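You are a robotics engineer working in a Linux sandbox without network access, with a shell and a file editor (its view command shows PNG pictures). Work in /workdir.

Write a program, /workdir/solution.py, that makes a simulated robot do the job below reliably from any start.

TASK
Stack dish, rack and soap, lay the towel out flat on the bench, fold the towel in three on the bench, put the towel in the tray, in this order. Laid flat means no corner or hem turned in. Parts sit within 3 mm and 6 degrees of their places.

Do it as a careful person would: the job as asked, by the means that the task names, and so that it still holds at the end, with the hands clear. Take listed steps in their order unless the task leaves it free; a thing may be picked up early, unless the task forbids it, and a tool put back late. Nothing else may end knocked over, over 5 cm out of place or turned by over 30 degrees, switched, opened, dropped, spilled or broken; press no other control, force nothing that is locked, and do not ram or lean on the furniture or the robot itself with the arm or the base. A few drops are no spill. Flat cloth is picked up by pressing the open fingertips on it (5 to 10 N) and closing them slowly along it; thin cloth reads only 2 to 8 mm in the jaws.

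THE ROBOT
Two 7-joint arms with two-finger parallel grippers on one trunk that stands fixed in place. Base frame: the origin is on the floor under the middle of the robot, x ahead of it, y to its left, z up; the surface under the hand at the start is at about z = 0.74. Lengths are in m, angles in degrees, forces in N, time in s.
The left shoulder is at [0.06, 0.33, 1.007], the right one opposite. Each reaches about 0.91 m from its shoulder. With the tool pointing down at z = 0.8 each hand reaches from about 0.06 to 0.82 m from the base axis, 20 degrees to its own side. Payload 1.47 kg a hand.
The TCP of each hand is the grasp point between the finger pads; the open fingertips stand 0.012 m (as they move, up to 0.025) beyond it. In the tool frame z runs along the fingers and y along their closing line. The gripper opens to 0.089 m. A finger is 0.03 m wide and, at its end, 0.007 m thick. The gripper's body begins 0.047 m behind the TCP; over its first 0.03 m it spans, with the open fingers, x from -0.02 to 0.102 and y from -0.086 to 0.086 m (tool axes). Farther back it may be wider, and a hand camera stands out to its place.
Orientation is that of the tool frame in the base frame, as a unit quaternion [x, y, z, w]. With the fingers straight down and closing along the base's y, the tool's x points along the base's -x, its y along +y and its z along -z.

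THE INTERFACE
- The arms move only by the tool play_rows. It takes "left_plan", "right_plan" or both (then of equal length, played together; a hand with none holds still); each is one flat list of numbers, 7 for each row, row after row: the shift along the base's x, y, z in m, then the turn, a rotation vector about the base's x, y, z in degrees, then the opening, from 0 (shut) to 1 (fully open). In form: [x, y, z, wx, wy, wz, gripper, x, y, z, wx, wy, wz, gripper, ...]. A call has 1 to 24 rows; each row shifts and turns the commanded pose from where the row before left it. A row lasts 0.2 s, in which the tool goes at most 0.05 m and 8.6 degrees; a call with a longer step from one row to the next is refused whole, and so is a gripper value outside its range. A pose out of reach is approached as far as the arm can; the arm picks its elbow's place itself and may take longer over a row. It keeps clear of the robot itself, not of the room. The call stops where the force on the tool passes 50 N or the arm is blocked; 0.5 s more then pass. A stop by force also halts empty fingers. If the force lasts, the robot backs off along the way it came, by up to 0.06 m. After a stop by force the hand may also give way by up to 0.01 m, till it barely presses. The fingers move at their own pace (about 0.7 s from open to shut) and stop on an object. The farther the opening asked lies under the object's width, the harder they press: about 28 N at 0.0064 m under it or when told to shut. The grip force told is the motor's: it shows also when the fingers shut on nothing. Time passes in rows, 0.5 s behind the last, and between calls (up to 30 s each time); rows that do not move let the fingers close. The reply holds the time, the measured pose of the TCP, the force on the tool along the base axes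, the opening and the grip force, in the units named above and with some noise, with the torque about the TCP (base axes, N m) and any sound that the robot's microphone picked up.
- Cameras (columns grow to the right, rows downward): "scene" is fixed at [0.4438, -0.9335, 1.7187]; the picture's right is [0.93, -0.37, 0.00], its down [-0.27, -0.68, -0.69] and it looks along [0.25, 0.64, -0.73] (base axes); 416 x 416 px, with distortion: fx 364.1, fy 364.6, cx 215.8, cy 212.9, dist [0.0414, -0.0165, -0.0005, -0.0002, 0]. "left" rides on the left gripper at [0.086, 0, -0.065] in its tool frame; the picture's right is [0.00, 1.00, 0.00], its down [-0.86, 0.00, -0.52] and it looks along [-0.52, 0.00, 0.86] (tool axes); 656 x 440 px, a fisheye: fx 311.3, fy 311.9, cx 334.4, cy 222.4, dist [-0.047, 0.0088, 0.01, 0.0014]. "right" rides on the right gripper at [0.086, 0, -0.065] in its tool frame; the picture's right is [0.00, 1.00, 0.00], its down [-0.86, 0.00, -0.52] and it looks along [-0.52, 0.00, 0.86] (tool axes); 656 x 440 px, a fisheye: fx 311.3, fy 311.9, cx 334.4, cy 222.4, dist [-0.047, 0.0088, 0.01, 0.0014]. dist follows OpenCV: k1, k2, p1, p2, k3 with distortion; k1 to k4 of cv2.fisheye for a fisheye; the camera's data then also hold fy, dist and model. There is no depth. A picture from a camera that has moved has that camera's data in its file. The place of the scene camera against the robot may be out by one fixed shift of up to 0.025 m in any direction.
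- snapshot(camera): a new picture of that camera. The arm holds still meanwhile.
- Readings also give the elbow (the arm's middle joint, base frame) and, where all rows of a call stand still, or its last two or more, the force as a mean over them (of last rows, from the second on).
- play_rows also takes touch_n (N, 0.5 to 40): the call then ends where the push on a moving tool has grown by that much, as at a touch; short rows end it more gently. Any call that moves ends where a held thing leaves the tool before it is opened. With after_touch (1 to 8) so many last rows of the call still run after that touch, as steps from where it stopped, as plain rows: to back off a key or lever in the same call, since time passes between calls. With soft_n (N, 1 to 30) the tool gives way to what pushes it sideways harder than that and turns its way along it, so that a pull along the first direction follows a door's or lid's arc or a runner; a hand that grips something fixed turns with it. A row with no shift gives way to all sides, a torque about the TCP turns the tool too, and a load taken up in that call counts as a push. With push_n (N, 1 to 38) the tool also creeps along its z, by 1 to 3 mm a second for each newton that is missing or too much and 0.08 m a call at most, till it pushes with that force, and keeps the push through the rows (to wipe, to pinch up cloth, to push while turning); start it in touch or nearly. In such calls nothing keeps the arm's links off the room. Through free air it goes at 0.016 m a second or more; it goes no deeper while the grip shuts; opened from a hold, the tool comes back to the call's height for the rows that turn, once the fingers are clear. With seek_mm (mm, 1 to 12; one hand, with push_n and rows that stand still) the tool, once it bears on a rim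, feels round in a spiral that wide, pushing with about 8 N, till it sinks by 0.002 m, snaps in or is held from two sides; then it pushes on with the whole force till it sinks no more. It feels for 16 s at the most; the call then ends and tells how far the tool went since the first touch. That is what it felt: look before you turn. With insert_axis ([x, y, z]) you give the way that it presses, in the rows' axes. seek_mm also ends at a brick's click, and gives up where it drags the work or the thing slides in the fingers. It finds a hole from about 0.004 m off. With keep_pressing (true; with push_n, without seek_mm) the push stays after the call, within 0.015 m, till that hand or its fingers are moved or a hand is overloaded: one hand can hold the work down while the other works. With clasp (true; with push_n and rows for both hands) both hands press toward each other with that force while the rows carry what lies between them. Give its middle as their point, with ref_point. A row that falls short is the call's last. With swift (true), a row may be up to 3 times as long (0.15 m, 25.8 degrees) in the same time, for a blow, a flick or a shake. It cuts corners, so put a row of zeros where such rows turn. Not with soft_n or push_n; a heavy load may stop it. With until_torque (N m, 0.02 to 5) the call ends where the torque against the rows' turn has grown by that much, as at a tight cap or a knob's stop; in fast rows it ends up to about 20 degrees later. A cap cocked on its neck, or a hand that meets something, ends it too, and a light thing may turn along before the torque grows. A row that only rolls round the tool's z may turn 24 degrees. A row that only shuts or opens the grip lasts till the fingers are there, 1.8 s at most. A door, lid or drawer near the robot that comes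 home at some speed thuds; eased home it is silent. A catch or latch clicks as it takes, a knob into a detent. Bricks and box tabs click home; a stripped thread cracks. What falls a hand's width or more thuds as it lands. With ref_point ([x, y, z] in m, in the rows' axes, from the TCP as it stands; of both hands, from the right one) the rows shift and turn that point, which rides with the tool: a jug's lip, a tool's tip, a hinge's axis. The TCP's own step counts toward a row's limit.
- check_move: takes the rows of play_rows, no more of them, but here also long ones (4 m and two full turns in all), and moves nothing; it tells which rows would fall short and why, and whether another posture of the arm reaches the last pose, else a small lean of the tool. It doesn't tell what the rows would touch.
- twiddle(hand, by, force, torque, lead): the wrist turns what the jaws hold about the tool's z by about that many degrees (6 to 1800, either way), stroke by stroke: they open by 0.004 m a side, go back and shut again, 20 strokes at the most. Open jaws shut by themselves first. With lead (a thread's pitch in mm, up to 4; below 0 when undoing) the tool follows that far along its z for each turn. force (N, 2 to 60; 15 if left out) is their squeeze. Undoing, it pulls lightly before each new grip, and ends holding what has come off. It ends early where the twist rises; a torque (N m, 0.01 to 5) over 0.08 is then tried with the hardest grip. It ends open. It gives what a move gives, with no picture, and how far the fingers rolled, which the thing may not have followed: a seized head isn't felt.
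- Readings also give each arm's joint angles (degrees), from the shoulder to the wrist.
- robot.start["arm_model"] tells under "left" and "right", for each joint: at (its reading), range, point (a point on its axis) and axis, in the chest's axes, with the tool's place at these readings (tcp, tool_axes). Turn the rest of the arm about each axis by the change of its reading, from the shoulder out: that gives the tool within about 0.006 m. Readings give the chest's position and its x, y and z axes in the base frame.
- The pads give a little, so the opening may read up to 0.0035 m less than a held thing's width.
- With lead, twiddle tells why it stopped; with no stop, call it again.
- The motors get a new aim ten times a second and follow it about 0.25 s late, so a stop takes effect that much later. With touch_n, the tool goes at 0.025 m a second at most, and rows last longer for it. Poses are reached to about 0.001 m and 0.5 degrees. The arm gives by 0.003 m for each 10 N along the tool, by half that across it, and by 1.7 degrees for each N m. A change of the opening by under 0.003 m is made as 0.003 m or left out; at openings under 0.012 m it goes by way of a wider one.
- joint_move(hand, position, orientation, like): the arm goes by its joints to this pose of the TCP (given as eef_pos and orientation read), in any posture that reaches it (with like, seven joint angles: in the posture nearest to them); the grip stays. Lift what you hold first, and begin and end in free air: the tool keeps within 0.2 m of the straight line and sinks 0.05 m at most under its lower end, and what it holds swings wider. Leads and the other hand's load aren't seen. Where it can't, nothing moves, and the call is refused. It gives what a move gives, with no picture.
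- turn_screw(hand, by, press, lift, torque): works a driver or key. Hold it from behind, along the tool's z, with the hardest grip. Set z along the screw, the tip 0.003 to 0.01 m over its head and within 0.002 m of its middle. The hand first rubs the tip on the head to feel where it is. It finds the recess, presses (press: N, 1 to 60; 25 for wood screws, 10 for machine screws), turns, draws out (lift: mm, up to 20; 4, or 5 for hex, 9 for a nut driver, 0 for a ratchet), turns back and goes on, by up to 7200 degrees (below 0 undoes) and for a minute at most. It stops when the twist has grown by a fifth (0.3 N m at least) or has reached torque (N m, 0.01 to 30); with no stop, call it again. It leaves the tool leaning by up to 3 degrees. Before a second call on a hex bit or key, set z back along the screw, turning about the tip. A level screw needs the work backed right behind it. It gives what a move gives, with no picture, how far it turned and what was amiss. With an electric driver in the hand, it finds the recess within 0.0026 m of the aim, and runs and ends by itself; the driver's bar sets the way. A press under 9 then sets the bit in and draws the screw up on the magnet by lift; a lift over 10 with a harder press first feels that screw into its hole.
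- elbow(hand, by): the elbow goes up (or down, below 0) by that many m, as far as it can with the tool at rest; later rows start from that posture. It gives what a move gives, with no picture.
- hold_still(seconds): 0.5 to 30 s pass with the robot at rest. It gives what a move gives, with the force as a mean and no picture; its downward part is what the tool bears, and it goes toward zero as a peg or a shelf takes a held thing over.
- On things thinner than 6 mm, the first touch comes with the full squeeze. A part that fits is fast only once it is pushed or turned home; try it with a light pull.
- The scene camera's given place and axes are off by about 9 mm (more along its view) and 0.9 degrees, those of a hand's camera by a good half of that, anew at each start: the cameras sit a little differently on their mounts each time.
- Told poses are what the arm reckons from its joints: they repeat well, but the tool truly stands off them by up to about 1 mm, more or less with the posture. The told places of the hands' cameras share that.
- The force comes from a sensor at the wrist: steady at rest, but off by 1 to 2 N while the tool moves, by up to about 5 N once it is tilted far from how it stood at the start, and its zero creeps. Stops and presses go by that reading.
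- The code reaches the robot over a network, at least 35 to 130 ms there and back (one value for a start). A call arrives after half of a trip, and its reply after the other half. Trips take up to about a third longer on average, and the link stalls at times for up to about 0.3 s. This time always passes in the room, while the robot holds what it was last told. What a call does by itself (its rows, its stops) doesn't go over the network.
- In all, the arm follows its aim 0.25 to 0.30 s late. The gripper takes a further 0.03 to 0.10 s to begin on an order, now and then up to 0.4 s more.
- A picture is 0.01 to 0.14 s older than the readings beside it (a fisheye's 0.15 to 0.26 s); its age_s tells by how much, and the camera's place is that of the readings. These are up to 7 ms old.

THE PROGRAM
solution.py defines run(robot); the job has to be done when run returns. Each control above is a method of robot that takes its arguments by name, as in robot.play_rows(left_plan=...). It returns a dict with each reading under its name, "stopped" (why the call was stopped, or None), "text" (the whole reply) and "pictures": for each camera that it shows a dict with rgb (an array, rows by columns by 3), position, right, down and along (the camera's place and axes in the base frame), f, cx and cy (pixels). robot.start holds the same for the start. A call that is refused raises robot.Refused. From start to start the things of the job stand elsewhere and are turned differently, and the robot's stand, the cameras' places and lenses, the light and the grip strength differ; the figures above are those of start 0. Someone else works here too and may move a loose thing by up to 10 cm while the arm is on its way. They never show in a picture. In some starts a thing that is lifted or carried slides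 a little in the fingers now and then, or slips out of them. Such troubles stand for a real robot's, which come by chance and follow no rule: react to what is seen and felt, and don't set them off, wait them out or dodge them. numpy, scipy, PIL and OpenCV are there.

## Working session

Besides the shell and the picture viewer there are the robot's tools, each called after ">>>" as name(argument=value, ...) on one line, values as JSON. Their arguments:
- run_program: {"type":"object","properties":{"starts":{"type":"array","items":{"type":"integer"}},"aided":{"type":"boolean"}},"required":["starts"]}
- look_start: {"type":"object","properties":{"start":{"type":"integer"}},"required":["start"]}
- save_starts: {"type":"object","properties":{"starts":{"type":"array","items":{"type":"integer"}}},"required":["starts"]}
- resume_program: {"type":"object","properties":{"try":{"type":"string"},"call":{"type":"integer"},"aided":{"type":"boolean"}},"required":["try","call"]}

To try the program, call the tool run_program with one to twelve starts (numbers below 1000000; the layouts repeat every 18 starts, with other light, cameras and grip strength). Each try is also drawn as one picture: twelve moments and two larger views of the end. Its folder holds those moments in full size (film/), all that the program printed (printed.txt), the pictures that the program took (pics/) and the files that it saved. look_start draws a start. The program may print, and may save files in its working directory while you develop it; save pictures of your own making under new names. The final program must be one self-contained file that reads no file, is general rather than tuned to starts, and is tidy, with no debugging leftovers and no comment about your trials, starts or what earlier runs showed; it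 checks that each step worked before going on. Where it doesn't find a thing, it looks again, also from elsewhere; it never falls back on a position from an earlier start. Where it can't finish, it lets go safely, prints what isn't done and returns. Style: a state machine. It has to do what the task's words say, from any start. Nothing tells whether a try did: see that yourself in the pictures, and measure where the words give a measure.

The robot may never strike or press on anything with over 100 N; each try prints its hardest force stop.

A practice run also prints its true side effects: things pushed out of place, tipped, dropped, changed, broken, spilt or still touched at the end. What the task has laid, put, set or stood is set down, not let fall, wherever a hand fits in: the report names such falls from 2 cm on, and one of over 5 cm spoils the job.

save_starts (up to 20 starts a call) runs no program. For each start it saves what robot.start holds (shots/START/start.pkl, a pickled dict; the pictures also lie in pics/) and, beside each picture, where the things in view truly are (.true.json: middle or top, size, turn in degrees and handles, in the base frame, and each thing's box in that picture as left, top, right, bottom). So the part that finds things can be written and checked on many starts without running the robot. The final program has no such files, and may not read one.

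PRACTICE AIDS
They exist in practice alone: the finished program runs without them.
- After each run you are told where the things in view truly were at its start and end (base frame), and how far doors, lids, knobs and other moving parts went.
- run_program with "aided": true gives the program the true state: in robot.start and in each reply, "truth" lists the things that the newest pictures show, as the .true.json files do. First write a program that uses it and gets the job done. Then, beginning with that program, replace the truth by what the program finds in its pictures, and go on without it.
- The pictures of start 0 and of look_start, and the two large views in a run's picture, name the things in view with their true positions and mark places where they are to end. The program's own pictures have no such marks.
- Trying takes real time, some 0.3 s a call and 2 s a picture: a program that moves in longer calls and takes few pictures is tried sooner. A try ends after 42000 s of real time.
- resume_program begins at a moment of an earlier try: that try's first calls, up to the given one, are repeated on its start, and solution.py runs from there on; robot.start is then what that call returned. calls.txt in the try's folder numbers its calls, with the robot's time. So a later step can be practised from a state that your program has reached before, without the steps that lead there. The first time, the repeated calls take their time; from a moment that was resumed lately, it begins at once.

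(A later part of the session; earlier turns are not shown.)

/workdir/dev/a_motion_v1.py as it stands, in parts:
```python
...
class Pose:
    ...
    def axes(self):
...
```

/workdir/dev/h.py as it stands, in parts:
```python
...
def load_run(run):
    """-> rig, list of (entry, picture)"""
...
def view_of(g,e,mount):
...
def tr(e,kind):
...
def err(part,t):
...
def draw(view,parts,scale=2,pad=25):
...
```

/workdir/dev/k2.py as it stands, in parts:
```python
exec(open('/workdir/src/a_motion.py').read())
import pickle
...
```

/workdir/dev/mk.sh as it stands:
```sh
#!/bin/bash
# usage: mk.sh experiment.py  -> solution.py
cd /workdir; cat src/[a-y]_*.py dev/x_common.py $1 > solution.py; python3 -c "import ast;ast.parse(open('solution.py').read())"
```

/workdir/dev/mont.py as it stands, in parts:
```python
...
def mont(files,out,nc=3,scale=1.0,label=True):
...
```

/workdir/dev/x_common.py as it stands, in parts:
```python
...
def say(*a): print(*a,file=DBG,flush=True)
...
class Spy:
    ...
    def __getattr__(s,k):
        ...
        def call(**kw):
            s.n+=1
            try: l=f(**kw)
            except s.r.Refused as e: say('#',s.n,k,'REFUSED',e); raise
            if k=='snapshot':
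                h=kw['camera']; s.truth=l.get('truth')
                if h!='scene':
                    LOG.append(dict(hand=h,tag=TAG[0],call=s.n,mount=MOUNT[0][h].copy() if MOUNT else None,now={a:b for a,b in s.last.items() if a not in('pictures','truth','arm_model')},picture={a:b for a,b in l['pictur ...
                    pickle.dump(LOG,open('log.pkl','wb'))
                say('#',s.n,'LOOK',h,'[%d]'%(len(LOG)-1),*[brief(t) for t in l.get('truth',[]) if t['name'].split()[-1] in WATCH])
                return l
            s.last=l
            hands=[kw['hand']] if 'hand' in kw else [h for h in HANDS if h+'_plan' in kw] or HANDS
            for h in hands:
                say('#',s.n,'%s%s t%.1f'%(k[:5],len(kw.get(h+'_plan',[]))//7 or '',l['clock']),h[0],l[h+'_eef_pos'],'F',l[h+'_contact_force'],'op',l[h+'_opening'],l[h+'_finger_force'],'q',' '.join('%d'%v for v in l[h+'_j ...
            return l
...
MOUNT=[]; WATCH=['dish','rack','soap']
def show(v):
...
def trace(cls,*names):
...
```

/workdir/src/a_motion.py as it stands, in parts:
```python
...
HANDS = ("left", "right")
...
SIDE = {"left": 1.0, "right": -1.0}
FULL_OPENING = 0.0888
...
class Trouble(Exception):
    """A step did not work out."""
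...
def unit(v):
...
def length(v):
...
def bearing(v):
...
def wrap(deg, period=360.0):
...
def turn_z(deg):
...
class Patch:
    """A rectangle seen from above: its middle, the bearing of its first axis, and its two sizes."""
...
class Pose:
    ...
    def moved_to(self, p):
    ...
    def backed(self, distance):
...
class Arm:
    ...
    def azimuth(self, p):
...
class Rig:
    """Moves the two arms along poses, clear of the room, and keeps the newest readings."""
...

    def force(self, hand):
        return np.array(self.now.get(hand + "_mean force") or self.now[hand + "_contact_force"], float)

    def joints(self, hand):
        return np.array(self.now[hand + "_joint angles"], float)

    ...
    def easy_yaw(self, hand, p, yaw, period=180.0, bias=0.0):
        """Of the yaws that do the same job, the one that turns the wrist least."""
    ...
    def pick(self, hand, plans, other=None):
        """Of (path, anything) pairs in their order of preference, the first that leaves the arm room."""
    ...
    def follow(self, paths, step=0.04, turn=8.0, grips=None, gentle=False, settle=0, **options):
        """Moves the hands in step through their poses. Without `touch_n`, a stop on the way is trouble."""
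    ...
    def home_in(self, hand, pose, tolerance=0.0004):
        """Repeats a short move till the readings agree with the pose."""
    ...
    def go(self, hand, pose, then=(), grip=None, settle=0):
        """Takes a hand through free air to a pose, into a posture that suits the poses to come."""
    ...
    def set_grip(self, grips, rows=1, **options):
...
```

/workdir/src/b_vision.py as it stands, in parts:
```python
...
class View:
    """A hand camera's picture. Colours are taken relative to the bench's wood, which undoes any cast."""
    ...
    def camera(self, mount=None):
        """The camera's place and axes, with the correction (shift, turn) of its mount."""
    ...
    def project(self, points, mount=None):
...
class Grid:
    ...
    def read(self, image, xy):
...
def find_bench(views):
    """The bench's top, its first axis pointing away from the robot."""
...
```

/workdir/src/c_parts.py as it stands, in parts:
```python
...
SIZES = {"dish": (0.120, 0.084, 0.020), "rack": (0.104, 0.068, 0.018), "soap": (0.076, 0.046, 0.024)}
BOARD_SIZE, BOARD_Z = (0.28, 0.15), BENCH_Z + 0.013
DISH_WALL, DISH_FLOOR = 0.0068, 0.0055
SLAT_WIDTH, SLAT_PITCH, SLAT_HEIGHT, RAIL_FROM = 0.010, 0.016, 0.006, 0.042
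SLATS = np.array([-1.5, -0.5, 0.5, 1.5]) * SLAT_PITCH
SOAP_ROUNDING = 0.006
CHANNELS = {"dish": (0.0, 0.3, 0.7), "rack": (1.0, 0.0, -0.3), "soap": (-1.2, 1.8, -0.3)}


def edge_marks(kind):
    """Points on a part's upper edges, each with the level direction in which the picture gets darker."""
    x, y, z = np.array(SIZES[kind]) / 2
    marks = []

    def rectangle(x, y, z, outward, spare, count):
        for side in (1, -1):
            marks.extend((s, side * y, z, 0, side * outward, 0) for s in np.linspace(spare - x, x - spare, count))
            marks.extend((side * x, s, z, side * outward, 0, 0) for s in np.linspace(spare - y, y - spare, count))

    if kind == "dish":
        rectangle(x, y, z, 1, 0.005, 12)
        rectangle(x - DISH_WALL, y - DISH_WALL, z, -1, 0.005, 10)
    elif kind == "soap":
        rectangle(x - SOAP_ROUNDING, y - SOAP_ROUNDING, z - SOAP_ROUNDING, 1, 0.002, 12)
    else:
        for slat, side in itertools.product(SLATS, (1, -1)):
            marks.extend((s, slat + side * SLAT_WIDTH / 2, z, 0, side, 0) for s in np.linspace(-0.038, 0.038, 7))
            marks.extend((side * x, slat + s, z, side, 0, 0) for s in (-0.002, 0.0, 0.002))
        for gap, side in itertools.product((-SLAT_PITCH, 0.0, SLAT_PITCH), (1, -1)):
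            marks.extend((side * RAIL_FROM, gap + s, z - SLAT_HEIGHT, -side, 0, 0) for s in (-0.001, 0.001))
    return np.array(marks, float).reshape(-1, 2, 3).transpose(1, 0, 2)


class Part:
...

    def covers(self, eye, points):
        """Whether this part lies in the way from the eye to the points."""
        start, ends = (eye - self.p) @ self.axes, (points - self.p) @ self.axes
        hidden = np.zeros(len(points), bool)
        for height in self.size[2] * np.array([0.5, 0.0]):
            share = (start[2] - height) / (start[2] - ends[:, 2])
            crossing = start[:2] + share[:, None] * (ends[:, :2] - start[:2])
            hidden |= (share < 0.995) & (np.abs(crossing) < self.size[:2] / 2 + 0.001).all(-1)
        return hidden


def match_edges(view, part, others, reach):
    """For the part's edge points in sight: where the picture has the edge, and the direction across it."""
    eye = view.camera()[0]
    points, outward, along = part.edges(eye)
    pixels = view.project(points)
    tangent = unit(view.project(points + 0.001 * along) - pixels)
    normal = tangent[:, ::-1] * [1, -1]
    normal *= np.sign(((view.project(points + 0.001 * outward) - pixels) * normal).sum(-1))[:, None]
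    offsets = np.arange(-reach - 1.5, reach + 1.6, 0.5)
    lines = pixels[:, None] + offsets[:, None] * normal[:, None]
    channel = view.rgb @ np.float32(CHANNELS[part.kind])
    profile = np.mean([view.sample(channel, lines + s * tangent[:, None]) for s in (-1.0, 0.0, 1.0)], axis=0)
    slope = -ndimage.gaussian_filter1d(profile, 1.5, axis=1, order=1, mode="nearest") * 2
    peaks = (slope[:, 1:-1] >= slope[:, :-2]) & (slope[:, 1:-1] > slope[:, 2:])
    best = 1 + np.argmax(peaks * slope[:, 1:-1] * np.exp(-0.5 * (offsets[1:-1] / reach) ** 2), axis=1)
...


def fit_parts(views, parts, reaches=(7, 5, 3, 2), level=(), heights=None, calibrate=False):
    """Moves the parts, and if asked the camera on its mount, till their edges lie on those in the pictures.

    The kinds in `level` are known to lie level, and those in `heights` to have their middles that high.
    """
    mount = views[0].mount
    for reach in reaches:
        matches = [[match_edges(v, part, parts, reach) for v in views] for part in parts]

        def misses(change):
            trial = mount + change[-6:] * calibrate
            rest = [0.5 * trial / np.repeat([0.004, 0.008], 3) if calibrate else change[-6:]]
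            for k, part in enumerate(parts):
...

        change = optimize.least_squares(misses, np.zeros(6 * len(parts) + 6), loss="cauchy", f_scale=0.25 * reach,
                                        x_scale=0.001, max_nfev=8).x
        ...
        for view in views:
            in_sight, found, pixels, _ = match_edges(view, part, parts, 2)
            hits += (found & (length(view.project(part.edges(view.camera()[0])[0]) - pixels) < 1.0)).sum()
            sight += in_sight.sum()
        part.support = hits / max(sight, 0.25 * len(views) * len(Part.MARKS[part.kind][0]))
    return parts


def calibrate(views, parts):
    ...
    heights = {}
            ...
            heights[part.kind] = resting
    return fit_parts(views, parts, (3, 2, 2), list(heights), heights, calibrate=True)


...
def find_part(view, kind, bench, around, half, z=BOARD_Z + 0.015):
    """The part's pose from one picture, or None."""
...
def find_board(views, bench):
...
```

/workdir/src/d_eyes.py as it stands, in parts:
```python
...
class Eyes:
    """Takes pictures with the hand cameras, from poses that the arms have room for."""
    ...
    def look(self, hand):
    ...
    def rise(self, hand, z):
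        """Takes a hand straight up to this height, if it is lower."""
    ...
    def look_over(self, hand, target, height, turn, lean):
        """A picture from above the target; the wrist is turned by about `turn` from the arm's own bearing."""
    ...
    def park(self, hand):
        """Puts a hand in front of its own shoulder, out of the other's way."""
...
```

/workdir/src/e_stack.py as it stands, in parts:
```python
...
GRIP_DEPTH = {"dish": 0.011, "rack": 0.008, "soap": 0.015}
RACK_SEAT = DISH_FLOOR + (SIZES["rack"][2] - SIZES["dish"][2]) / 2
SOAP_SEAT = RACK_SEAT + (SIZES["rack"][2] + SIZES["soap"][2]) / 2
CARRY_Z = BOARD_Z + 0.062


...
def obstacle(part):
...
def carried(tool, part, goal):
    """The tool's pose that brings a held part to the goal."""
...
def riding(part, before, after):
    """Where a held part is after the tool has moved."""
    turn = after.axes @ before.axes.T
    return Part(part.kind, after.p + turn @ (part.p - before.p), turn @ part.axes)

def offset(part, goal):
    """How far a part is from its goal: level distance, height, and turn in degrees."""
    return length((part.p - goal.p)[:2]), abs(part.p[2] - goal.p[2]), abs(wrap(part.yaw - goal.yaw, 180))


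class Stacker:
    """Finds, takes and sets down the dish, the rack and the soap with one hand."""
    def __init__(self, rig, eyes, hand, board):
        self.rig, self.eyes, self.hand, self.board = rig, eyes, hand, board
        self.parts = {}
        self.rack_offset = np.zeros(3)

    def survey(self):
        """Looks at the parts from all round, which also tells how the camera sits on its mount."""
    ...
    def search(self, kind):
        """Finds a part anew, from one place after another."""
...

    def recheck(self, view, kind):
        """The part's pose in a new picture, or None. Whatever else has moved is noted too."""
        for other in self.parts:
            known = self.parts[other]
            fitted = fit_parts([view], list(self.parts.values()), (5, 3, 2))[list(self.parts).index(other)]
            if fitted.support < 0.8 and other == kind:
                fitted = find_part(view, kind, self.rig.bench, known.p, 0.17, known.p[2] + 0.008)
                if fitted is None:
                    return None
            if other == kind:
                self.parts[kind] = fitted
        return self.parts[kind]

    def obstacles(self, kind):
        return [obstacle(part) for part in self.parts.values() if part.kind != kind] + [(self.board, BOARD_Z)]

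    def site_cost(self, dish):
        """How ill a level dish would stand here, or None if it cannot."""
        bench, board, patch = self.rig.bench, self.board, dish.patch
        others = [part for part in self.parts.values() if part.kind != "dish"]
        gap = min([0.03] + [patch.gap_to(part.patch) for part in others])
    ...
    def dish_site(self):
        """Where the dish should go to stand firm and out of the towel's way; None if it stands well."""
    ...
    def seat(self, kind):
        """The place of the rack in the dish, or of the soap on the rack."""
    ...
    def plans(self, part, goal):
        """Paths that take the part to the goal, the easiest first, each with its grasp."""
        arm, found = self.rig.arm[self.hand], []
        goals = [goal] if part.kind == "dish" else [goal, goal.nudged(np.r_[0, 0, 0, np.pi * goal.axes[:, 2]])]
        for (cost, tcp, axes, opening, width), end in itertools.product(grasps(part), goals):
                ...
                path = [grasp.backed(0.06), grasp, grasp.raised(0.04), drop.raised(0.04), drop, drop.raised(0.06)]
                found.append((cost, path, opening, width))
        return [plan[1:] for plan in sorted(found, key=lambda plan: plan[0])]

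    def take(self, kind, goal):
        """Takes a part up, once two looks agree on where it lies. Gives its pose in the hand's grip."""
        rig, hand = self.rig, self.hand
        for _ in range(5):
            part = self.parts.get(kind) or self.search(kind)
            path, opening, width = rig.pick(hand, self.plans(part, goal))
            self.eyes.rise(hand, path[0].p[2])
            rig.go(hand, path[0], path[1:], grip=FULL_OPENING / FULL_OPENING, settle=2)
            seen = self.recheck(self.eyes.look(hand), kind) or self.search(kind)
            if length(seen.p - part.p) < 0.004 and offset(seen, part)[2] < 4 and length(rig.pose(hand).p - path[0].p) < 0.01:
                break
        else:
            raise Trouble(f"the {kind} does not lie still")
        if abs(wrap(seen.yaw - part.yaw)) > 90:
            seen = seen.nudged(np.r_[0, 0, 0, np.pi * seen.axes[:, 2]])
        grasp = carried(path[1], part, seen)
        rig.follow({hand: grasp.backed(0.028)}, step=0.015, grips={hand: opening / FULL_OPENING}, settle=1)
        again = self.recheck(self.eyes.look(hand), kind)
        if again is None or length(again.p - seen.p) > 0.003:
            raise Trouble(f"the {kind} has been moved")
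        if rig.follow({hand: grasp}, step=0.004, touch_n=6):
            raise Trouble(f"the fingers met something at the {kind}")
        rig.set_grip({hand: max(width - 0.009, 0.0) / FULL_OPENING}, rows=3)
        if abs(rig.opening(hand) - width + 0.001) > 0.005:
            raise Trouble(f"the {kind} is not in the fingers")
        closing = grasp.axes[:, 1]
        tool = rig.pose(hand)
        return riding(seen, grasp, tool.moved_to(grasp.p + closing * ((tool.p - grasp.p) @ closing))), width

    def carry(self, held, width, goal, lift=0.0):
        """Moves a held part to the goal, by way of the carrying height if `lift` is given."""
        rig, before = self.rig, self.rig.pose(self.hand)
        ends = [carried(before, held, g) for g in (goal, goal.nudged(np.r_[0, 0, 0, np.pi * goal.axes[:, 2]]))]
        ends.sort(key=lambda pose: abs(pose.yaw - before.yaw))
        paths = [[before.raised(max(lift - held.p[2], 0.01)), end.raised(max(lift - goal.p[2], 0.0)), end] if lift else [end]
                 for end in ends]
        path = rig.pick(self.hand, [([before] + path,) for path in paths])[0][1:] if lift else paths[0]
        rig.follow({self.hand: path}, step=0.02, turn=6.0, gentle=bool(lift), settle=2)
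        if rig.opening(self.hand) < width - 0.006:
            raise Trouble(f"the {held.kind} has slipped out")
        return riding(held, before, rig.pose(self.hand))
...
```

View /workdir/pics/m.png

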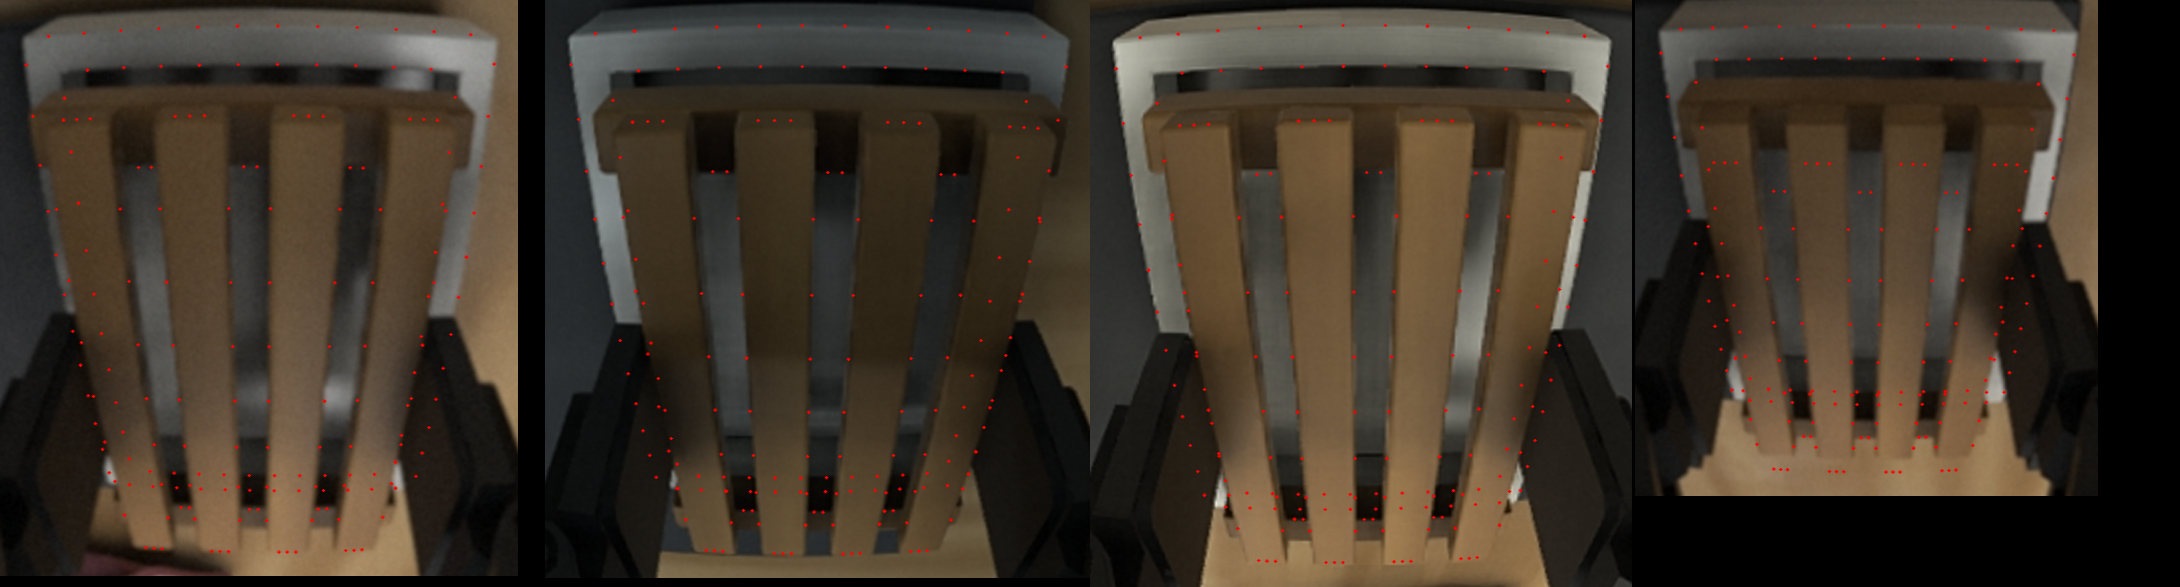

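```bash
cd /workdir && python3 - <<'EOF'
import re
p='src/c_parts.py'; s=open(p).read()
old=s[s.index('def edge_marks(kind):'):s.index('    def covers(self')]
new='''def edge_marks(look):
    """Points on a part's upper edges, each with the level direction in which the picture gets darker.

    A held rack hangs over the white dish, so it is told by the outline of its half toward the camera.
    """
    x, y, z = np.array(SIZES[look.split()[-1]]) / 2
    marks = []

    def rectangle(x, y, z, outward, spare, count):
        for side in (1, -1):
            marks.extend((s, side * y, z, 0, side * outward, 0) for s in np.linspace(spare - x, x - spare, count))
            marks.extend((side * x, s, z, side * outward, 0, 0) for s in np.linspace(spare - y, y - spare, count))

    if look == "dish":
        rectangle(x, y, z, 1, 0.005, 12)
        rectangle(x - DISH_WALL, y - DISH_WALL, z, -1, 0.005, 10)
    elif look == "soap":
        rectangle(x - SOAP_ROUNDING, y - SOAP_ROUNDING, z - SOAP_ROUNDING, 1, 0.002, 12)
    elif look == "rack":
        for slat, side in itertools.product(SLATS, (1, -1)):
            marks.extend((s, slat + side * SLAT_WIDTH / 2, z, 0, side, 0) for s in np.linspace(-0.038, 0.038, 7))
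            marks.extend((side * x, slat + s, z, side, 0, 0) for s in (-0.002, 0.0, 0.002))
        for gap, side in itertools.product((-SLAT_PITCH, 0.0, SLAT_PITCH), (1, -1)):
            marks.extend((side * RAIL_FROM, gap + s, z - SLAT_HEIGHT, -side, 0, 0) for s in (-0.001, 0.001))
    else:
        for slat, side in itertools.product(SLATS, (1, -1)):
            marks.extend((s, slat + side * SLAT_WIDTH / 2, z, 0, side, 0) for s in np.linspace(-0.018, 0.034, 6))
        for gap in (-SLAT_PITCH, 0.0, SLAT_PITCH):
            marks.extend((RAIL_FROM, gap + s, z - SLAT_HEIGHT, -1, 0, 0) for s in np.linspace(-0.0012, 0.0012, 4))
        marks.extend((x, s, -z, 1, 0, 0) for s in np.linspace(-0.03, 0.03, 14))
    return np.array(marks, float).reshape(-1, 2, 3).transpose(1, 0, 2)


class Part:
    """The pose of the dish, the rack or the soap: its middle, and its axes (long, short, up) as columns."""

    MARKS = {look: edge_marks(look) for look in (*SIZES, "held rack")}

    def __init__(self, kind, p, axes, held=False):
        self.kind, self.p, self.axes, self.held = kind, np.array(p, float), np.array(axes, float), held
        self.look = "held rack" if held and kind == "rack" else kind
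        self.size = np.array(SIZES[kind])
        self.yaw = bearing(self.axes[:, 0])
        self.tilt = np.degrees(np.arccos(min(1.0, self.axes[2, 2])))
        self.patch = Patch(self.p, self.yaw, self.size[:2])
        self.support = 0.0

    def place(self, local):
        return self.p + np.asarray(local) @ self.axes.T

    def nudged(self, change):
        return Part(self.kind, self.p + change[:3], Rotation.from_rotvec(change[3:]).as_matrix() @ self.axes, self.held)

    def raised(self, dz):
        return self.nudged(np.r_[0.0, 0.0, dz, 0.0, 0.0, 0.0])

    def reversed(self):
        return self.nudged(np.r_[0.0, 0.0, 0.0, np.pi * self.axes[:, 2]])

    def facing(self, yaw):
        """The same pose, told with the long axis near this yaw."""
        return self if abs(wrap(self.yaw - yaw)) <= 90 else self.reversed()

    def edges(self, eye):
        """The edge points as seen from the eye, with their darker sides and the edges' directions."""
        local, outward = self.MARKS[self.look]
        if self.look == "held rack" and (eye - self.p) @ self.axes[:, 0] < 0:
            return self.reversed().edges(eye)
        points, outward = self.place(local), outward @ self.axes.T
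        along = np.cross(self.axes[:, 2], outward)
        facing = ((eye - points) * outward).sum(-1, keepdims=True)
        if self.look == "held rack":
            points = points - (facing > 0) * (local[:, 2:] > 0) * SLAT_HEIGHT * self.axes[:, 2]
        elif self.look == "soap":
            points = points - (facing > SOAP_ROUNDING) * 2 * local[:, 2:] * self.axes[:, 2]
            outward = unit(np.cross(points - eye, along))
            points = points + SOAP_ROUNDING * outward
        return points, outward, along

'''
s=s.replace(old,new)
s=s.replace('''    channel = view.rgb @ np.float32(CHANNELS[part.kind])
''','''    channel = view.colour @ [100.0, -100.0, 0.0] if part.look == "held rack" else view.rgb @ CHANNELS[part.kind]
''')
s=s.replace('len(Part.MARKS[part.kind][0])','len(Part.MARKS[part.look][0])')
s=s.replace('"rack": (1.0, 0.0, -0.3)','"rack": (1.0, 0.0, -0.5)')
open(p,'w').write(s)
EOF
cat > dev/v4.py <<'EOF'
exec(open('/workdir/dev/h.py').read())
def tp(e,kind,held=False):
    t=tr(e,kind); return Part(kind,t['centre'],turn_z(t['yaw']),held)
ims=[]
rng=np.random.default_rng(0)
for s in (0,2,4,5):
    g,log=load_run(f'015_start{s}'); m=log[-1]['mount']
    e=log[-1]; v=view_of(g,e,m); out=[]
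    for k in range(5):
        r=tp(e,'rack',True).nudged(np.r_[rng.normal(0,0.0015,3),rng.normal(0,0.02,3)])
        f=fit_parts([v],[r],(12,8,5,3,2))[0]; out.append(err(f,tr(e,'rack')))
    d=fit_parts([v],[tp(e,'dish').nudged(np.r_[0.001,0.001,0,0,0,0]),f],(9,6,3,2),level=['dish'],heights={'dish':0.763})[0]
    print(s,*out,'dish',err(d,tr(e,'dish')))
    ims.append(draw(v,[f],2))
mont(ims,'pics/m.png',4,0.75)
EOF
python3 dev/v4.py
```

```text
0 (0.9 -0.2 4.1 y-0.6 t4/1 s0.55) (0.9 -0.2 4.1 y-0.6 t4/1 s0.55) (0.9 -0.2 4.1 y-0.6 t4/1 s0.55) (0.9 -0.2 4.1 y-0.6 t4/1 s0.55) (0.9 -0.2 4.1 y-0.6 t4/1 s0.55) dish (-0.2 2.5 0.7 y-0.4 t0/0 s0.57)
2 (0.1 0.5 1.6 y-0.5 t5/1 s0.67) (0.1 0.5 1.6 y-0.5 t5/1 s0.67) (0.1 0.5 1.7 y-0.5 t5/1 s0.69) (0.1 0.5 1.6 y-0.5 t5/1 s0.70) (0.1 0.5 1.6 y-0.5 t5/1 s0.69) dish (0.2 0.1 0.0 y0.0 t0/0 s0.96)
4 (0.6 0.6 2.7 y-0.2 t4/0 s0.76) (0.6 0.6 2.6 y-0.2 t4/0 s0.76) (0.6 0.6 2.7 y-0.2 t4/0 s0.76) (0.6 0.6 2.7 y-0.2 t4/0 s0.76) (0.6 0.6 2.6 y-0.2 t4/0 s0.76) dish (0.6 -0.1 -0.1 y0.0 t0/0 s0.92)
5 (0.6 0.4 2.6 y0.8 t8/0 s0.77) (0.6 0.4 2.6 y0.8 t8/0 s0.77) (0.6 0.4 2.6 y0.8 t8/0 s0.77) (0.6 0.4 2.6 y0.8 t8/0 s0.77) (0.6 0.4 2.6 y0.8 t8/0 s0.77) dish (-0.2 0.1 -0.3 y-0.0 t0/0 s0.86)
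```

View /workdir/pics/m.png

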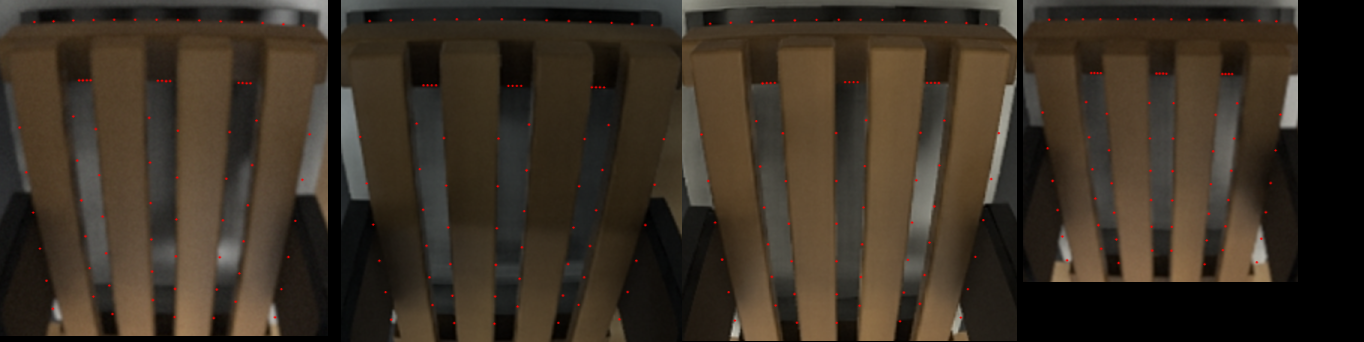

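```bash
cd /workdir && cat > dev/v5.py <<'EOF'
exec(open('/workdir/dev/h.py').read())
def tp(e,kind,held=False):
    t=tr(e,kind); return Part(kind,t['centre'],turn_z(t['yaw']),held)
ims=[]
for s in (0,2,4,5):
    g,log=load_run(f'015_start{s}'); m=log[-1]['mount']
    e=log[-1]; v=view_of(g,e,m); out=[]
    r=tp(e,'rack',True)
    ins,found,px,nrm=match_edges(v,r,[],5)
    res=((px-v.project(r.edges(v.camera()[0])[0]))*nrm).sum(-1); res[~found]=np.nan
    print(s,np.nanmedian(res[:48].reshape(8,6),1).round(1),np.nanmedian(res[48:60]).round(1),np.nanmedian(res[60:]).round(1))
    if s in(4,): ims.append(draw(v,[r],4,60))
mont(ims,'pics/m.png',4,1)
EOF
python3 dev/v5.py
```

```text
0 [-4.5  2.7 -1.2  3.2 -2.1  1.3 -1.8 -1.9] 1.5 -2.5
2 [-1.7  0.2 -2.8  0.7 -2.1  1.3 -4.4 -1.4] -2.7 -0.9
4 [-3.3  0.9 -2.5  2.  -1.6  2.1 -1.9 -0.9] -2.1 -0.0
5 [-2.5  nan -1.   0.9 -0.6  0.7  nan -0.8] -5.3 1.3/workdir/dev/v5.py:11: RuntimeWarning: All-NaN slice encountered
  print(s,np.nanmedian(res[:48].reshape(8,6),1).round(1),np.nanmedian(res[48:60]).round(1),np.nanmedian(res[60:]).round(1))
```

View /workdir/pics/m.png

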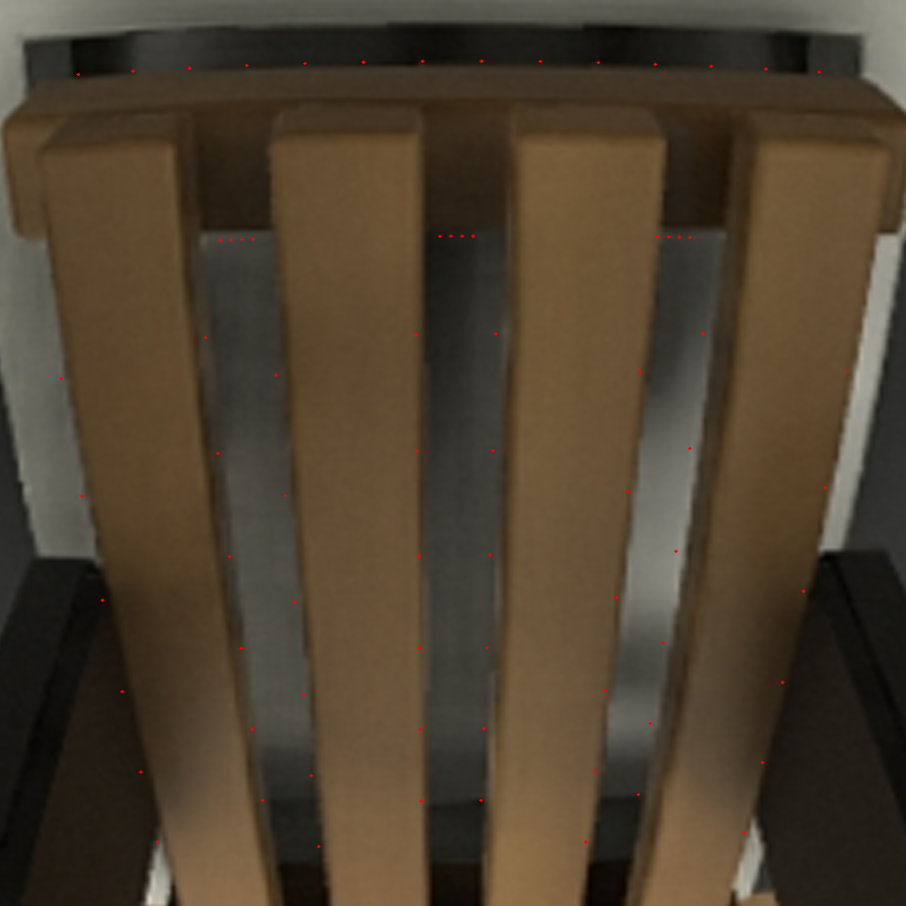

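```bash
cd /workdir && python3 - <<'EOF'
p='src/c_parts.py'; s=open(p).read()
s=s.replace('''        rectangle(x - SOAP_ROUNDING, y - SOAP_ROUNDING, z - SOAP_ROUNDING, 1, 0.002, 12)''','''        rectangle(x, y, z, 1, 0.008, 12)''')
s=s.replace('''        marks.extend((x, s, -z, 1, 0, 0) for s in np.linspace(-0.03, 0.03, 14))''','''        marks.extend((x, s, SLAT_HEIGHT - z, 1, 0, 0) for s in np.linspace(-0.03, 0.03, 14))''')
old=s[s.index("        facing = ((eye - points) * outward)"):s.index("        return points, outward, along")]
new='''        if self.look in OUTLINED:
            rounding, thickness = OUTLINED[self.look]
            points = points - rounding * (outward + self.axes[:, 2])
            side_shows = ((eye - points) * outward).sum(-1, keepdims=True) > rounding
            points = points - side_shows * (thickness - 2 * rounding) * self.axes[:, 2]
            outward = unit(np.cross(points - eye, along))
            points = points + rounding * outward
'''
s=s.replace(old,new)
s=s.replace('SOAP_ROUNDING = 0.006\n','OUTLINED = {"soap": (0.006, 0.024), "held rack": (0.001, SLAT_HEIGHT)}\n')
open(p,'w').write(s)
EOF
sed -i 's/^ims=\[\]/ims=[]\nif len(sys.argv)>1: OUTLINED["held rack"]=(float(sys.argv[1]),float(sys.argv[2]))/' dev/v4.py; sed -i 's/range(5)/range(2)/' dev/v4.py
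for a in "0.001 0.006" "0.0015 0.006" "0.002 0.006" "0.001 0.005"; do echo $a; python3 dev/v4.py $a; done
```

```text
0.001 0.006
0 (0.8 -0.1 3.2 y-0.8 t2/1 s0.69) (0.8 -0.1 3.2 y-0.8 t2/1 s0.69) dish (-0.2 2.5 0.8 y-0.4 t0/0 s0.56)
2 (0.1 0.3 0.9 y-0.5 t3/1 s0.72) (0.1 0.3 0.9 y-0.5 t3/1 s0.72) dish (0.2 0.1 0.0 y0.0 t0/0 s0.96)
4 (0.5 0.7 2.0 y-0.1 t2/0 s0.82) (0.5 0.7 2.0 y-0.1 t2/0 s0.82) dish (0.6 -0.1 -0.1 y-0.0 t0/0 s0.96)
5 (0.6 1.0 2.2 y0.7 t5/0 s0.76) (0.6 1.0 2.2 y0.7 t5/0 s0.76) dish (-0.2 0.1 -0.3 y-0.0 t0/0 s0.86)
0.0015 0.006
0 (0.7 0.1 2.6 y-0.8 t1/1 s0.70) (0.7 0.1 2.6 y-0.8 t1/1 s0.69) dish (-0.2 2.5 0.8 y-0.4 t0/0 s0.56)
2 (-0.2 0.4 1.1 y-0.4 t2/1 s0.70) (-0.2 0.4 1.2 y-0.5 t2/1 s0.72) dish (0.2 0.1 0.0 y0.0 t0/0 s0.96)
4 (0.4 0.7 1.6 y-0.1 t1/0 s0.82) (0.4 0.7 1.6 y-0.1 t1/0 s0.82) dish (0.6 -0.1 -0.1 y-0.0 t0/0 s0.96)
5 (0.7 1.4 2.0 y0.7 t3/0 s0.81) (0.7 1.4 2.0 y0.7 t3/0 s0.82) dish (-0.2 0.1 -0.3 y-0.0 t0/0 s0.86)
0.002 0.006
0 (0.6 0.2 2.2 y-0.7 t2/1 s0.70) (0.6 0.2 2.2 y-0.7 t2/1 s0.70) dish (-0.2 2.5 0.8 y-0.4 t0/0 s0.56)
2 (-0.4 0.4 1.2 y-0.5 t1/1 s0.72) (-0.4 0.3 1.2 y-0.5 t1/1 s0.70) dish (0.2 0.1 0.0 y0.0 t0/0 s0.96)
4 (0.4 0.9 1.2 y-0.1 t1/0 s0.80) (0.4 0.9 1.2 y-0.1 t1/0 s0.80) dish (0.6 -0.1 -0.1 y0.0 t0/0 s0.96)
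5 (0.7 1.9 1.8 y0.6 t1/0 s0.84) (0.7 1.9 1.8 y0.6 t1/0 s0.84) dish (-0.2 0.1 -0.3 y-0.0 t0/0 s0.86)
0.001 0.005
0 (0.7 0.1 2.0 y-0.8 t1/1 s0.69) (0.7 0.1 2.1 y-0.8 t1/1 s0.69) dish (-0.2 2.5 0.7 y-0.4 t0/0 s0.56)
2 (-0.2 0.4 0.5 y-0.5 t2/1 s0.70) (-0.2 0.4 0.5 y-0.5 t2/1 s0.73) dish (0.2 0.1 0.0 y0.0 t0/0 s0.96)
4 (0.4 0.7 1.0 y-0.1 t1/0 s0.82) (0.4 0.7 1.0 y-0.1 t1/0 s0.82) dish (0.6 -0.1 -0.1 y-0.0 t0/0 s0.96)
5 (0.7 1.5 1.4 y0.6 t2/0 s0.81) (0.7 1.5 1.4 y0.6 t2/0 s0.81) dish (-0.2 0.1 -0.3 y-0.0 t0/0 s0.86)
```

```bash
cd /workdir && sed -i 's/"held rack": (0.001, SLAT_HEIGHT)/"held rack": (0.0015, SLAT_HEIGHT)/' src/c_parts.py && python3 - <<'EOF'
p='src/e_stack.py'; s=open(p).read()
s=s.replace('CARRY_Z = BOARD_Z + 0.062\n','')
s=s.replace("return Part(part.kind, after.p + turn @ (part.p - before.p), turn @ part.axes)","return Part(part.kind, after.p + turn @ (part.p - before.p), turn @ part.axes, held=True)")
s=s.replace('''    """How far a part is from its goal: level distance, height, and turn in degrees."""
    return length((part.p - goal.p)[:2]), abs(part.p[2] - goal.p[2]), abs(wrap(part.yaw - goal.yaw, 180))
''','''    """How far a part is from its goal: level distance, height, turn and tilt."""
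    tilt = np.degrees(length(part.axes[:, 2] - goal.axes[:, 2]))
    return np.array([length((part.p - goal.p)[:2]), abs(part.p[2] - goal.p[2]), abs(wrap(part.yaw - goal.yaw, 180)), tilt])
''')
s=s.replace('''        self.parts = {}
''','''        self.parts = {}
        self.held = self.width = None
''')
a=s.index('    def recheck(self'); b=s.index('    def obstacles(self')
s=s[:a]+'''    def recheck(self, view, kind):
        """The part's pose in a new picture, or None."""
        known = self.parts[kind]
        part = fit_parts([view], [known], (5, 3, 2), rest=self.parts.values())[0]
        if part.support < 0.75:
            found = find_part(view, kind, self.rig.bench, known.p, 0.17, known.p[2] + 0.008)
            part = max(part, found or part, key=lambda p: p.support)
        if part.support < 0.6:
            return None
        self.parts[kind] = part.facing(known.yaw)
        return self.parts[kind]

    def relocate(self):
        """Finds all three parts again."""
        view = self.eyes.look_over(self.hand, self.board.middle, 0.33, SIDE[self.hand] * 85, 22)
        for kind in [kind for kind in SIZES if kind not in self.parts or not self.recheck(view, kind)]:
            self.search(kind)
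        self.board = find_board([view], self.rig.bench) or self.board

'''+s[b:]
s=s.replace("goals = [goal] if part.kind == \"dish\" else [goal, goal.nudged(np.r_[0, 0, 0, np.pi * goal.axes[:, 2]])]","goals = [goal.facing(part.yaw)] if part.kind == \"dish\" else [goal, goal.reversed()]")
s=s.replace("found.append((cost, path, opening, width))","found.append((cost, path, opening, width, end.yaw))")
a=s.index('    def take(self')
s=s[:a]+'''    def take(self, kind, goal):
        """Takes a part, once two looks agree on where it lies. Gives the yaw that it is to end with."""
        rig, hand = self.rig, self.hand
        for _ in range(5):
            part = self.parts[kind]
            path, opening, width, end_yaw = rig.pick(hand, self.plans(part, goal))
            self.eyes.rise(hand, path[0].p[2])
            rig.go(hand, path[0], path[1:], grip=1.0, settle=2)
            seen = self.recheck(self.eyes.look(hand), kind)
            if seen is None:
                self.search(kind)
            elif (offset(seen, part) < (0.004, 0.004, 4, 5)).all():
                break
        else:
            raise Trouble(f"the {kind} does not lie still")
        grasp = carried(path[1], part, seen)
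        rig.follow({hand: grasp.backed(0.028)}, step=0.015, grips={hand: opening / FULL_OPENING}, settle=1)
        again = self.recheck(self.eyes.look(hand), kind)
        if again is None or offset(again, seen)[0] > 0.003:
            raise Trouble(f"the {kind} has been moved")
        if rig.follow({hand: grasp}, step=0.004, touch_n=6):
            raise Trouble(f"the fingers met something at the {kind}")
        rig.set_grip({hand: max(width - 0.009, 0.0) / FULL_OPENING}, rows=3)
        if abs(rig.opening(hand) - width) > 0.004:
            raise Trouble(f"the {kind} is not in the fingers")
        tool, closing = rig.pose(hand), grasp.axes[:, 1]
        centred = riding(seen, grasp, tool.moved_to(grasp.p + closing * ((tool.p - grasp.p) @ closing)))
        self.held, self.width = (centred, tool), width
        return end_yaw

    def load(self):
        """The held part as it should be now."""
        return riding(*self.held, self.rig.pose(self.hand))

    def carry(self, goal, over=False):
        """Moves the held part to the goal; with `over`, just above everything that stands on the way."""
        rig, tool, part = self.rig, self.rig.pose(self.hand), self.load()
        path = [carried(tool, part, goal)]
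        if over:
            clear = max(top for _, top in self.obstacles(part.kind)) + 0.009
            path = [pose.raised(max(clear - 2 * p.p[2] + obstacle(p)[1], 0.004))
                    for pose, p in ((tool, part), (path[0], goal))] + path
        rig.follow({self.hand: path}, step=0.02, turn=6.0, gentle=over, settle=2)
        rig.home_in(self.hand, path[-1])
        if rig.opening(self.hand) < self.width - 0.005:
            raise Trouble(f"the {part.kind} has slipped out")

    def sight(self):
        """Looks at the held part over the dish; tells whether it lies in the fingers as it was thought to."""
        view, part, dish = self.eyes.look(self.hand), self.load(), self.parts["dish"]
        seen = fit_parts([view], [part], (14, 9, 6, 4, 2))[0]
        if seen.support < 0.5:
            raise Trouble(f"the {part.kind} does not show in the fingers")
        under = fit_parts([view], [dish], (8, 5, 3, 2), heights={"dish": dish.p[2]}, rest=[seen])[0]
        if under.support < 0.4 or offset(under, dish)[0] > 0.0035:
            raise Trouble("the dish has been moved")
        if (offset(seen, part) < SIGHT_NOISE[part.kind]).all():
            return True
        self.held = seen, self.rig.pose(self.hand)
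        return False

    def lower(self, goal):
        """Lowers the held part to the goal or till it bears; tells by how much it stays short."""
        rig = self.rig
        end = carried(rig.pose(self.hand), self.load(), goal)
        rig.follow({self.hand: end}, step=0.002, touch_n=3)
        return rig.pose(self.hand).p[2] - end.p[2]

    def let_go(self):
        rig, part = self.rig, self.load()
        rig.set_grip({self.hand: min((self.width + 0.013) / FULL_OPENING, 1.0)}, rows=4)
        self.parts[part.kind], self.held = Part(part.kind, part.p, part.axes), None
        rig.follow({self.hand: rig.pose(self.hand).raised(0.06)}, step=0.012, gentle=True)

    def put_back(self):
        """After trouble: sets what is still held down where it came from."""
        if self.held and self.rig.opening(self.hand) > self.width - 0.005:
            source = self.parts[self.held[0].kind].facing(self.held[0].yaw)
            self.carry(source.raised(0.012), over=True)
            self.lower(source.raised(-0.004))
        if self.held:
            self.let_go()

    def set_dish(self):
        """Stands the dish where it is firm, if it is not there."""
        site = self.dish_site()
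        if site is not None:
            site = site.facing(self.take("dish", site))
            self.carry(site.raised(0.01), over=True)
            if self.lower(site.raised(-0.003)) > 0.008:
                raise Trouble("something is under the dish")
            self.let_go()
        self.inspect([])
        if self.parts["dish"].tilt > 4:
            raise Trouble("the dish does not stand level")

    def stack(self, kind):
        """Puts the rack in the dish or the soap on the rack."""
        rig, hand = self.rig, self.hand
        goal = self.seat(kind).facing(self.take(kind, self.seat(kind)))
        hover, stop = (0.021, GRIP_DEPTH["rack"] - 0.003) if kind == "rack" else (0.009, -0.002)
        self.carry(goal.raised(hover), over=True)
        for _ in range(8):
            if self.sight():
                free = rig.wrench(hand)
                if self.lower(goal.raised(stop)) < 0.0055:
                    self.let_go()
                    return
                goal = goal.nudged(np.r_[self.off_the_rim(free), 0.0, 0.0, 0.0])
                rig.follow({hand: rig.pose(hand).raised(0.006)})
            self.carry(goal.raised(hover))
        raise Trouble(f"the {kind} does not go into its place")

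    def off_the_rim(self, free):
        """A small shift away from the side on which the held part bears, as the wrist feels it."""
        part, (force, torque) = self.load(), self.rig.wrench(self.hand) - free
        bears_at = self.rig.pose(self.hand).p + np.cross(force, torque) / max(force @ force, 1.0)
        share = ((bears_at - part.p) @ part.axes)[:2] / (part.size[:2] / 2)
        return -0.0013 * part.axes[:, :2] @ (np.sign(share) * (np.abs(share) > 0.75 * np.abs(share).max()))

    def inspect(self, kinds):
        """Looks at the dish from above; gives those of the parts named that sit in their places."""
        rig, hand = self.rig, self.hand
        for _ in range(2):
            dish = self.parts["dish"]
            turn = rig.easy_yaw(hand, dish.p, dish.yaw, 90.0, 60 * SIDE[hand]) - rig.arm[hand].azimuth(dish.p)
            view = self.eyes.look_over(hand, dish.p, 0.21, turn, 20)
            dish, *others = fit_parts([view], [dish] + [self.seat(kind) for kind in kinds], (8, 5, 3, 2))
            if dish.support > 0.7:
                break
            self.search("dish")
        else:
            raise Trouble("the dish does not show clearly")
        self.parts["dish"], sitting = dish, []
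        for part in others:
            if part.support > 0.55 and (offset(part, self.seat(part.kind)) < SEATED[part.kind]).all():
                self.parts[part.kind] = part
                sitting.append(part.kind)
        if kinds == sitting == ["rack"]:
            self.rack_offset = (self.parts["rack"].p - dish.p) @ dish.axes * [1, 1, 0]
        return sitting
'''
s=s.replace('''SOAP_SEAT = RACK''','''SIGHT_NOISE = {"rack": (0.0028, 0.004, 2.5, 5.0), "soap": (0.001, 0.003, 1.5, 5.0)}
SEATED = {"rack": (0.0027, 0.003, 4.0, 3.5), "soap": (0.0018, 0.005, 3.5, 6.0)}
SOAP_SEAT = RACK''')
open(p,'w').write(s)

p='src/c_parts.py'; s=open(p).read()
s=s.replace("level=(), heights=None, calibrate=False):","heights=None, rest=(), calibrate=False):")
s=s.replace("    The kinds in `level` are known to lie level, and those in `heights` to have their middles that high.\n","    The kinds in `heights` are known to lie level with their middles that high. The `rest` may hide some edges.\n")
s=s.replace("match_edges(v, part, parts, reach)","match_edges(v, part, [*parts, *rest], reach)").replace("match_edges(view, part, parts, 2)","match_edges(view, part, [*parts, *rest], 2)")
a=s.index("            rest = [0.5 * trial"); b=s.index("        change = optimize")
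s=s[:a]+'''            terms = [0.5 * trial / np.repeat([0.004, 0.008], 3) if calibrate else change[-6:]]
            for k, part in enumerate(parts):
                own = change[6 * k:6 * k + 6]
                moved = part.nudged(own)
                terms.append(own / np.repeat([0.01, 0.15], 3))
                if part.kind in (heights or {}):
                    terms.append(np.tile(np.r_[moved.axes[:2, 2] / 0.05, (moved.p[2] - heights[part.kind]) / 0.01], 100))
                for view, (_, found, pixels, normal) in zip(views, matches[k]):
                    seen_at = view.project(moved.edges(view.camera(trial)[0])[0], trial)
                    terms.append(((seen_at - pixels) * normal).sum(-1)[found])
            return np.concatenate(terms)

'''+s[b:]
s=s.replace("(3, 2, 2), list(heights), heights, calibrate=True)","(3, 2, 2), heights, calibrate=True)")
open(p,'w').write(s)

p='src/a_motion.py'; s=open(p).read()
a=s.index("    def force(self, hand):"); b=s.index("    def joints(self")
s=s[:a]+'''    def wrench(self, hand):
        return np.array([self.now[hand + "_contact_force"], self.now[hand + "_wrist_torque"]], float)

'''+s[b:]
open(p,'w').write(s)
p='dev/x_common.py'; s=open(p).read()
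s=s.replace("'F',l[h+'_contact_force'],","'F',l[h+'_contact_force'],*(['T',l[h+'_wrist_torque']] if 'touch_n' in kw else []),")
open(p,'w').write(s)
EOF
cat > dev/e9.py <<'EOF'
trace(Stacker,'survey','search','relocate','recheck','dish_site','take','sight','lower','let_go','put_back','stack','inspect','off_the_rim')
_fit=fit_parts
def fit_parts(*a,**k):
    r=_fit(*a,**k)
    if TAG[0] in('sight','inspect'): say('  fit',show(r))
    return r
def run(robot):
    robot=Spy(robot); g=Rig(robot); eyes=Eyes(g); MOUNT.append(eyes.mount)
    V=[View(g,h,robot.start['pictures'][h],eyes.mount[h]) for h in HANDS]
    g.bench=find_bench(V); board=find_board(V,g.bench)
    eyes.park('right')
    S=Stacker(g,eyes,'left',board)
    S.survey(); say(show(S.parts),eyes.mount)
    state=0; bad=False
    for k in range(9):
        try:
            if bad or len(S.parts)<3: S.put_back(); S.relocate(); bad=False
            if state==0: S.set_dish(); state=1
            elif state==1:
                S.stack('rack')
                if S.inspect(['rack'])!=['rack']: raise Trouble('rack not seated')
                state=2
            else:
                S.stack('soap')
                r=S.inspect(['rack','soap'])
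                if r!=['rack','soap']: raise Trouble('soap not seated %s'%r)
                print('done'); break
        except Trouble as e:
            print('trouble',e); bad=True
EOF
bash dev/mk.sh dev/e9.py
```

```text
(no output)
```

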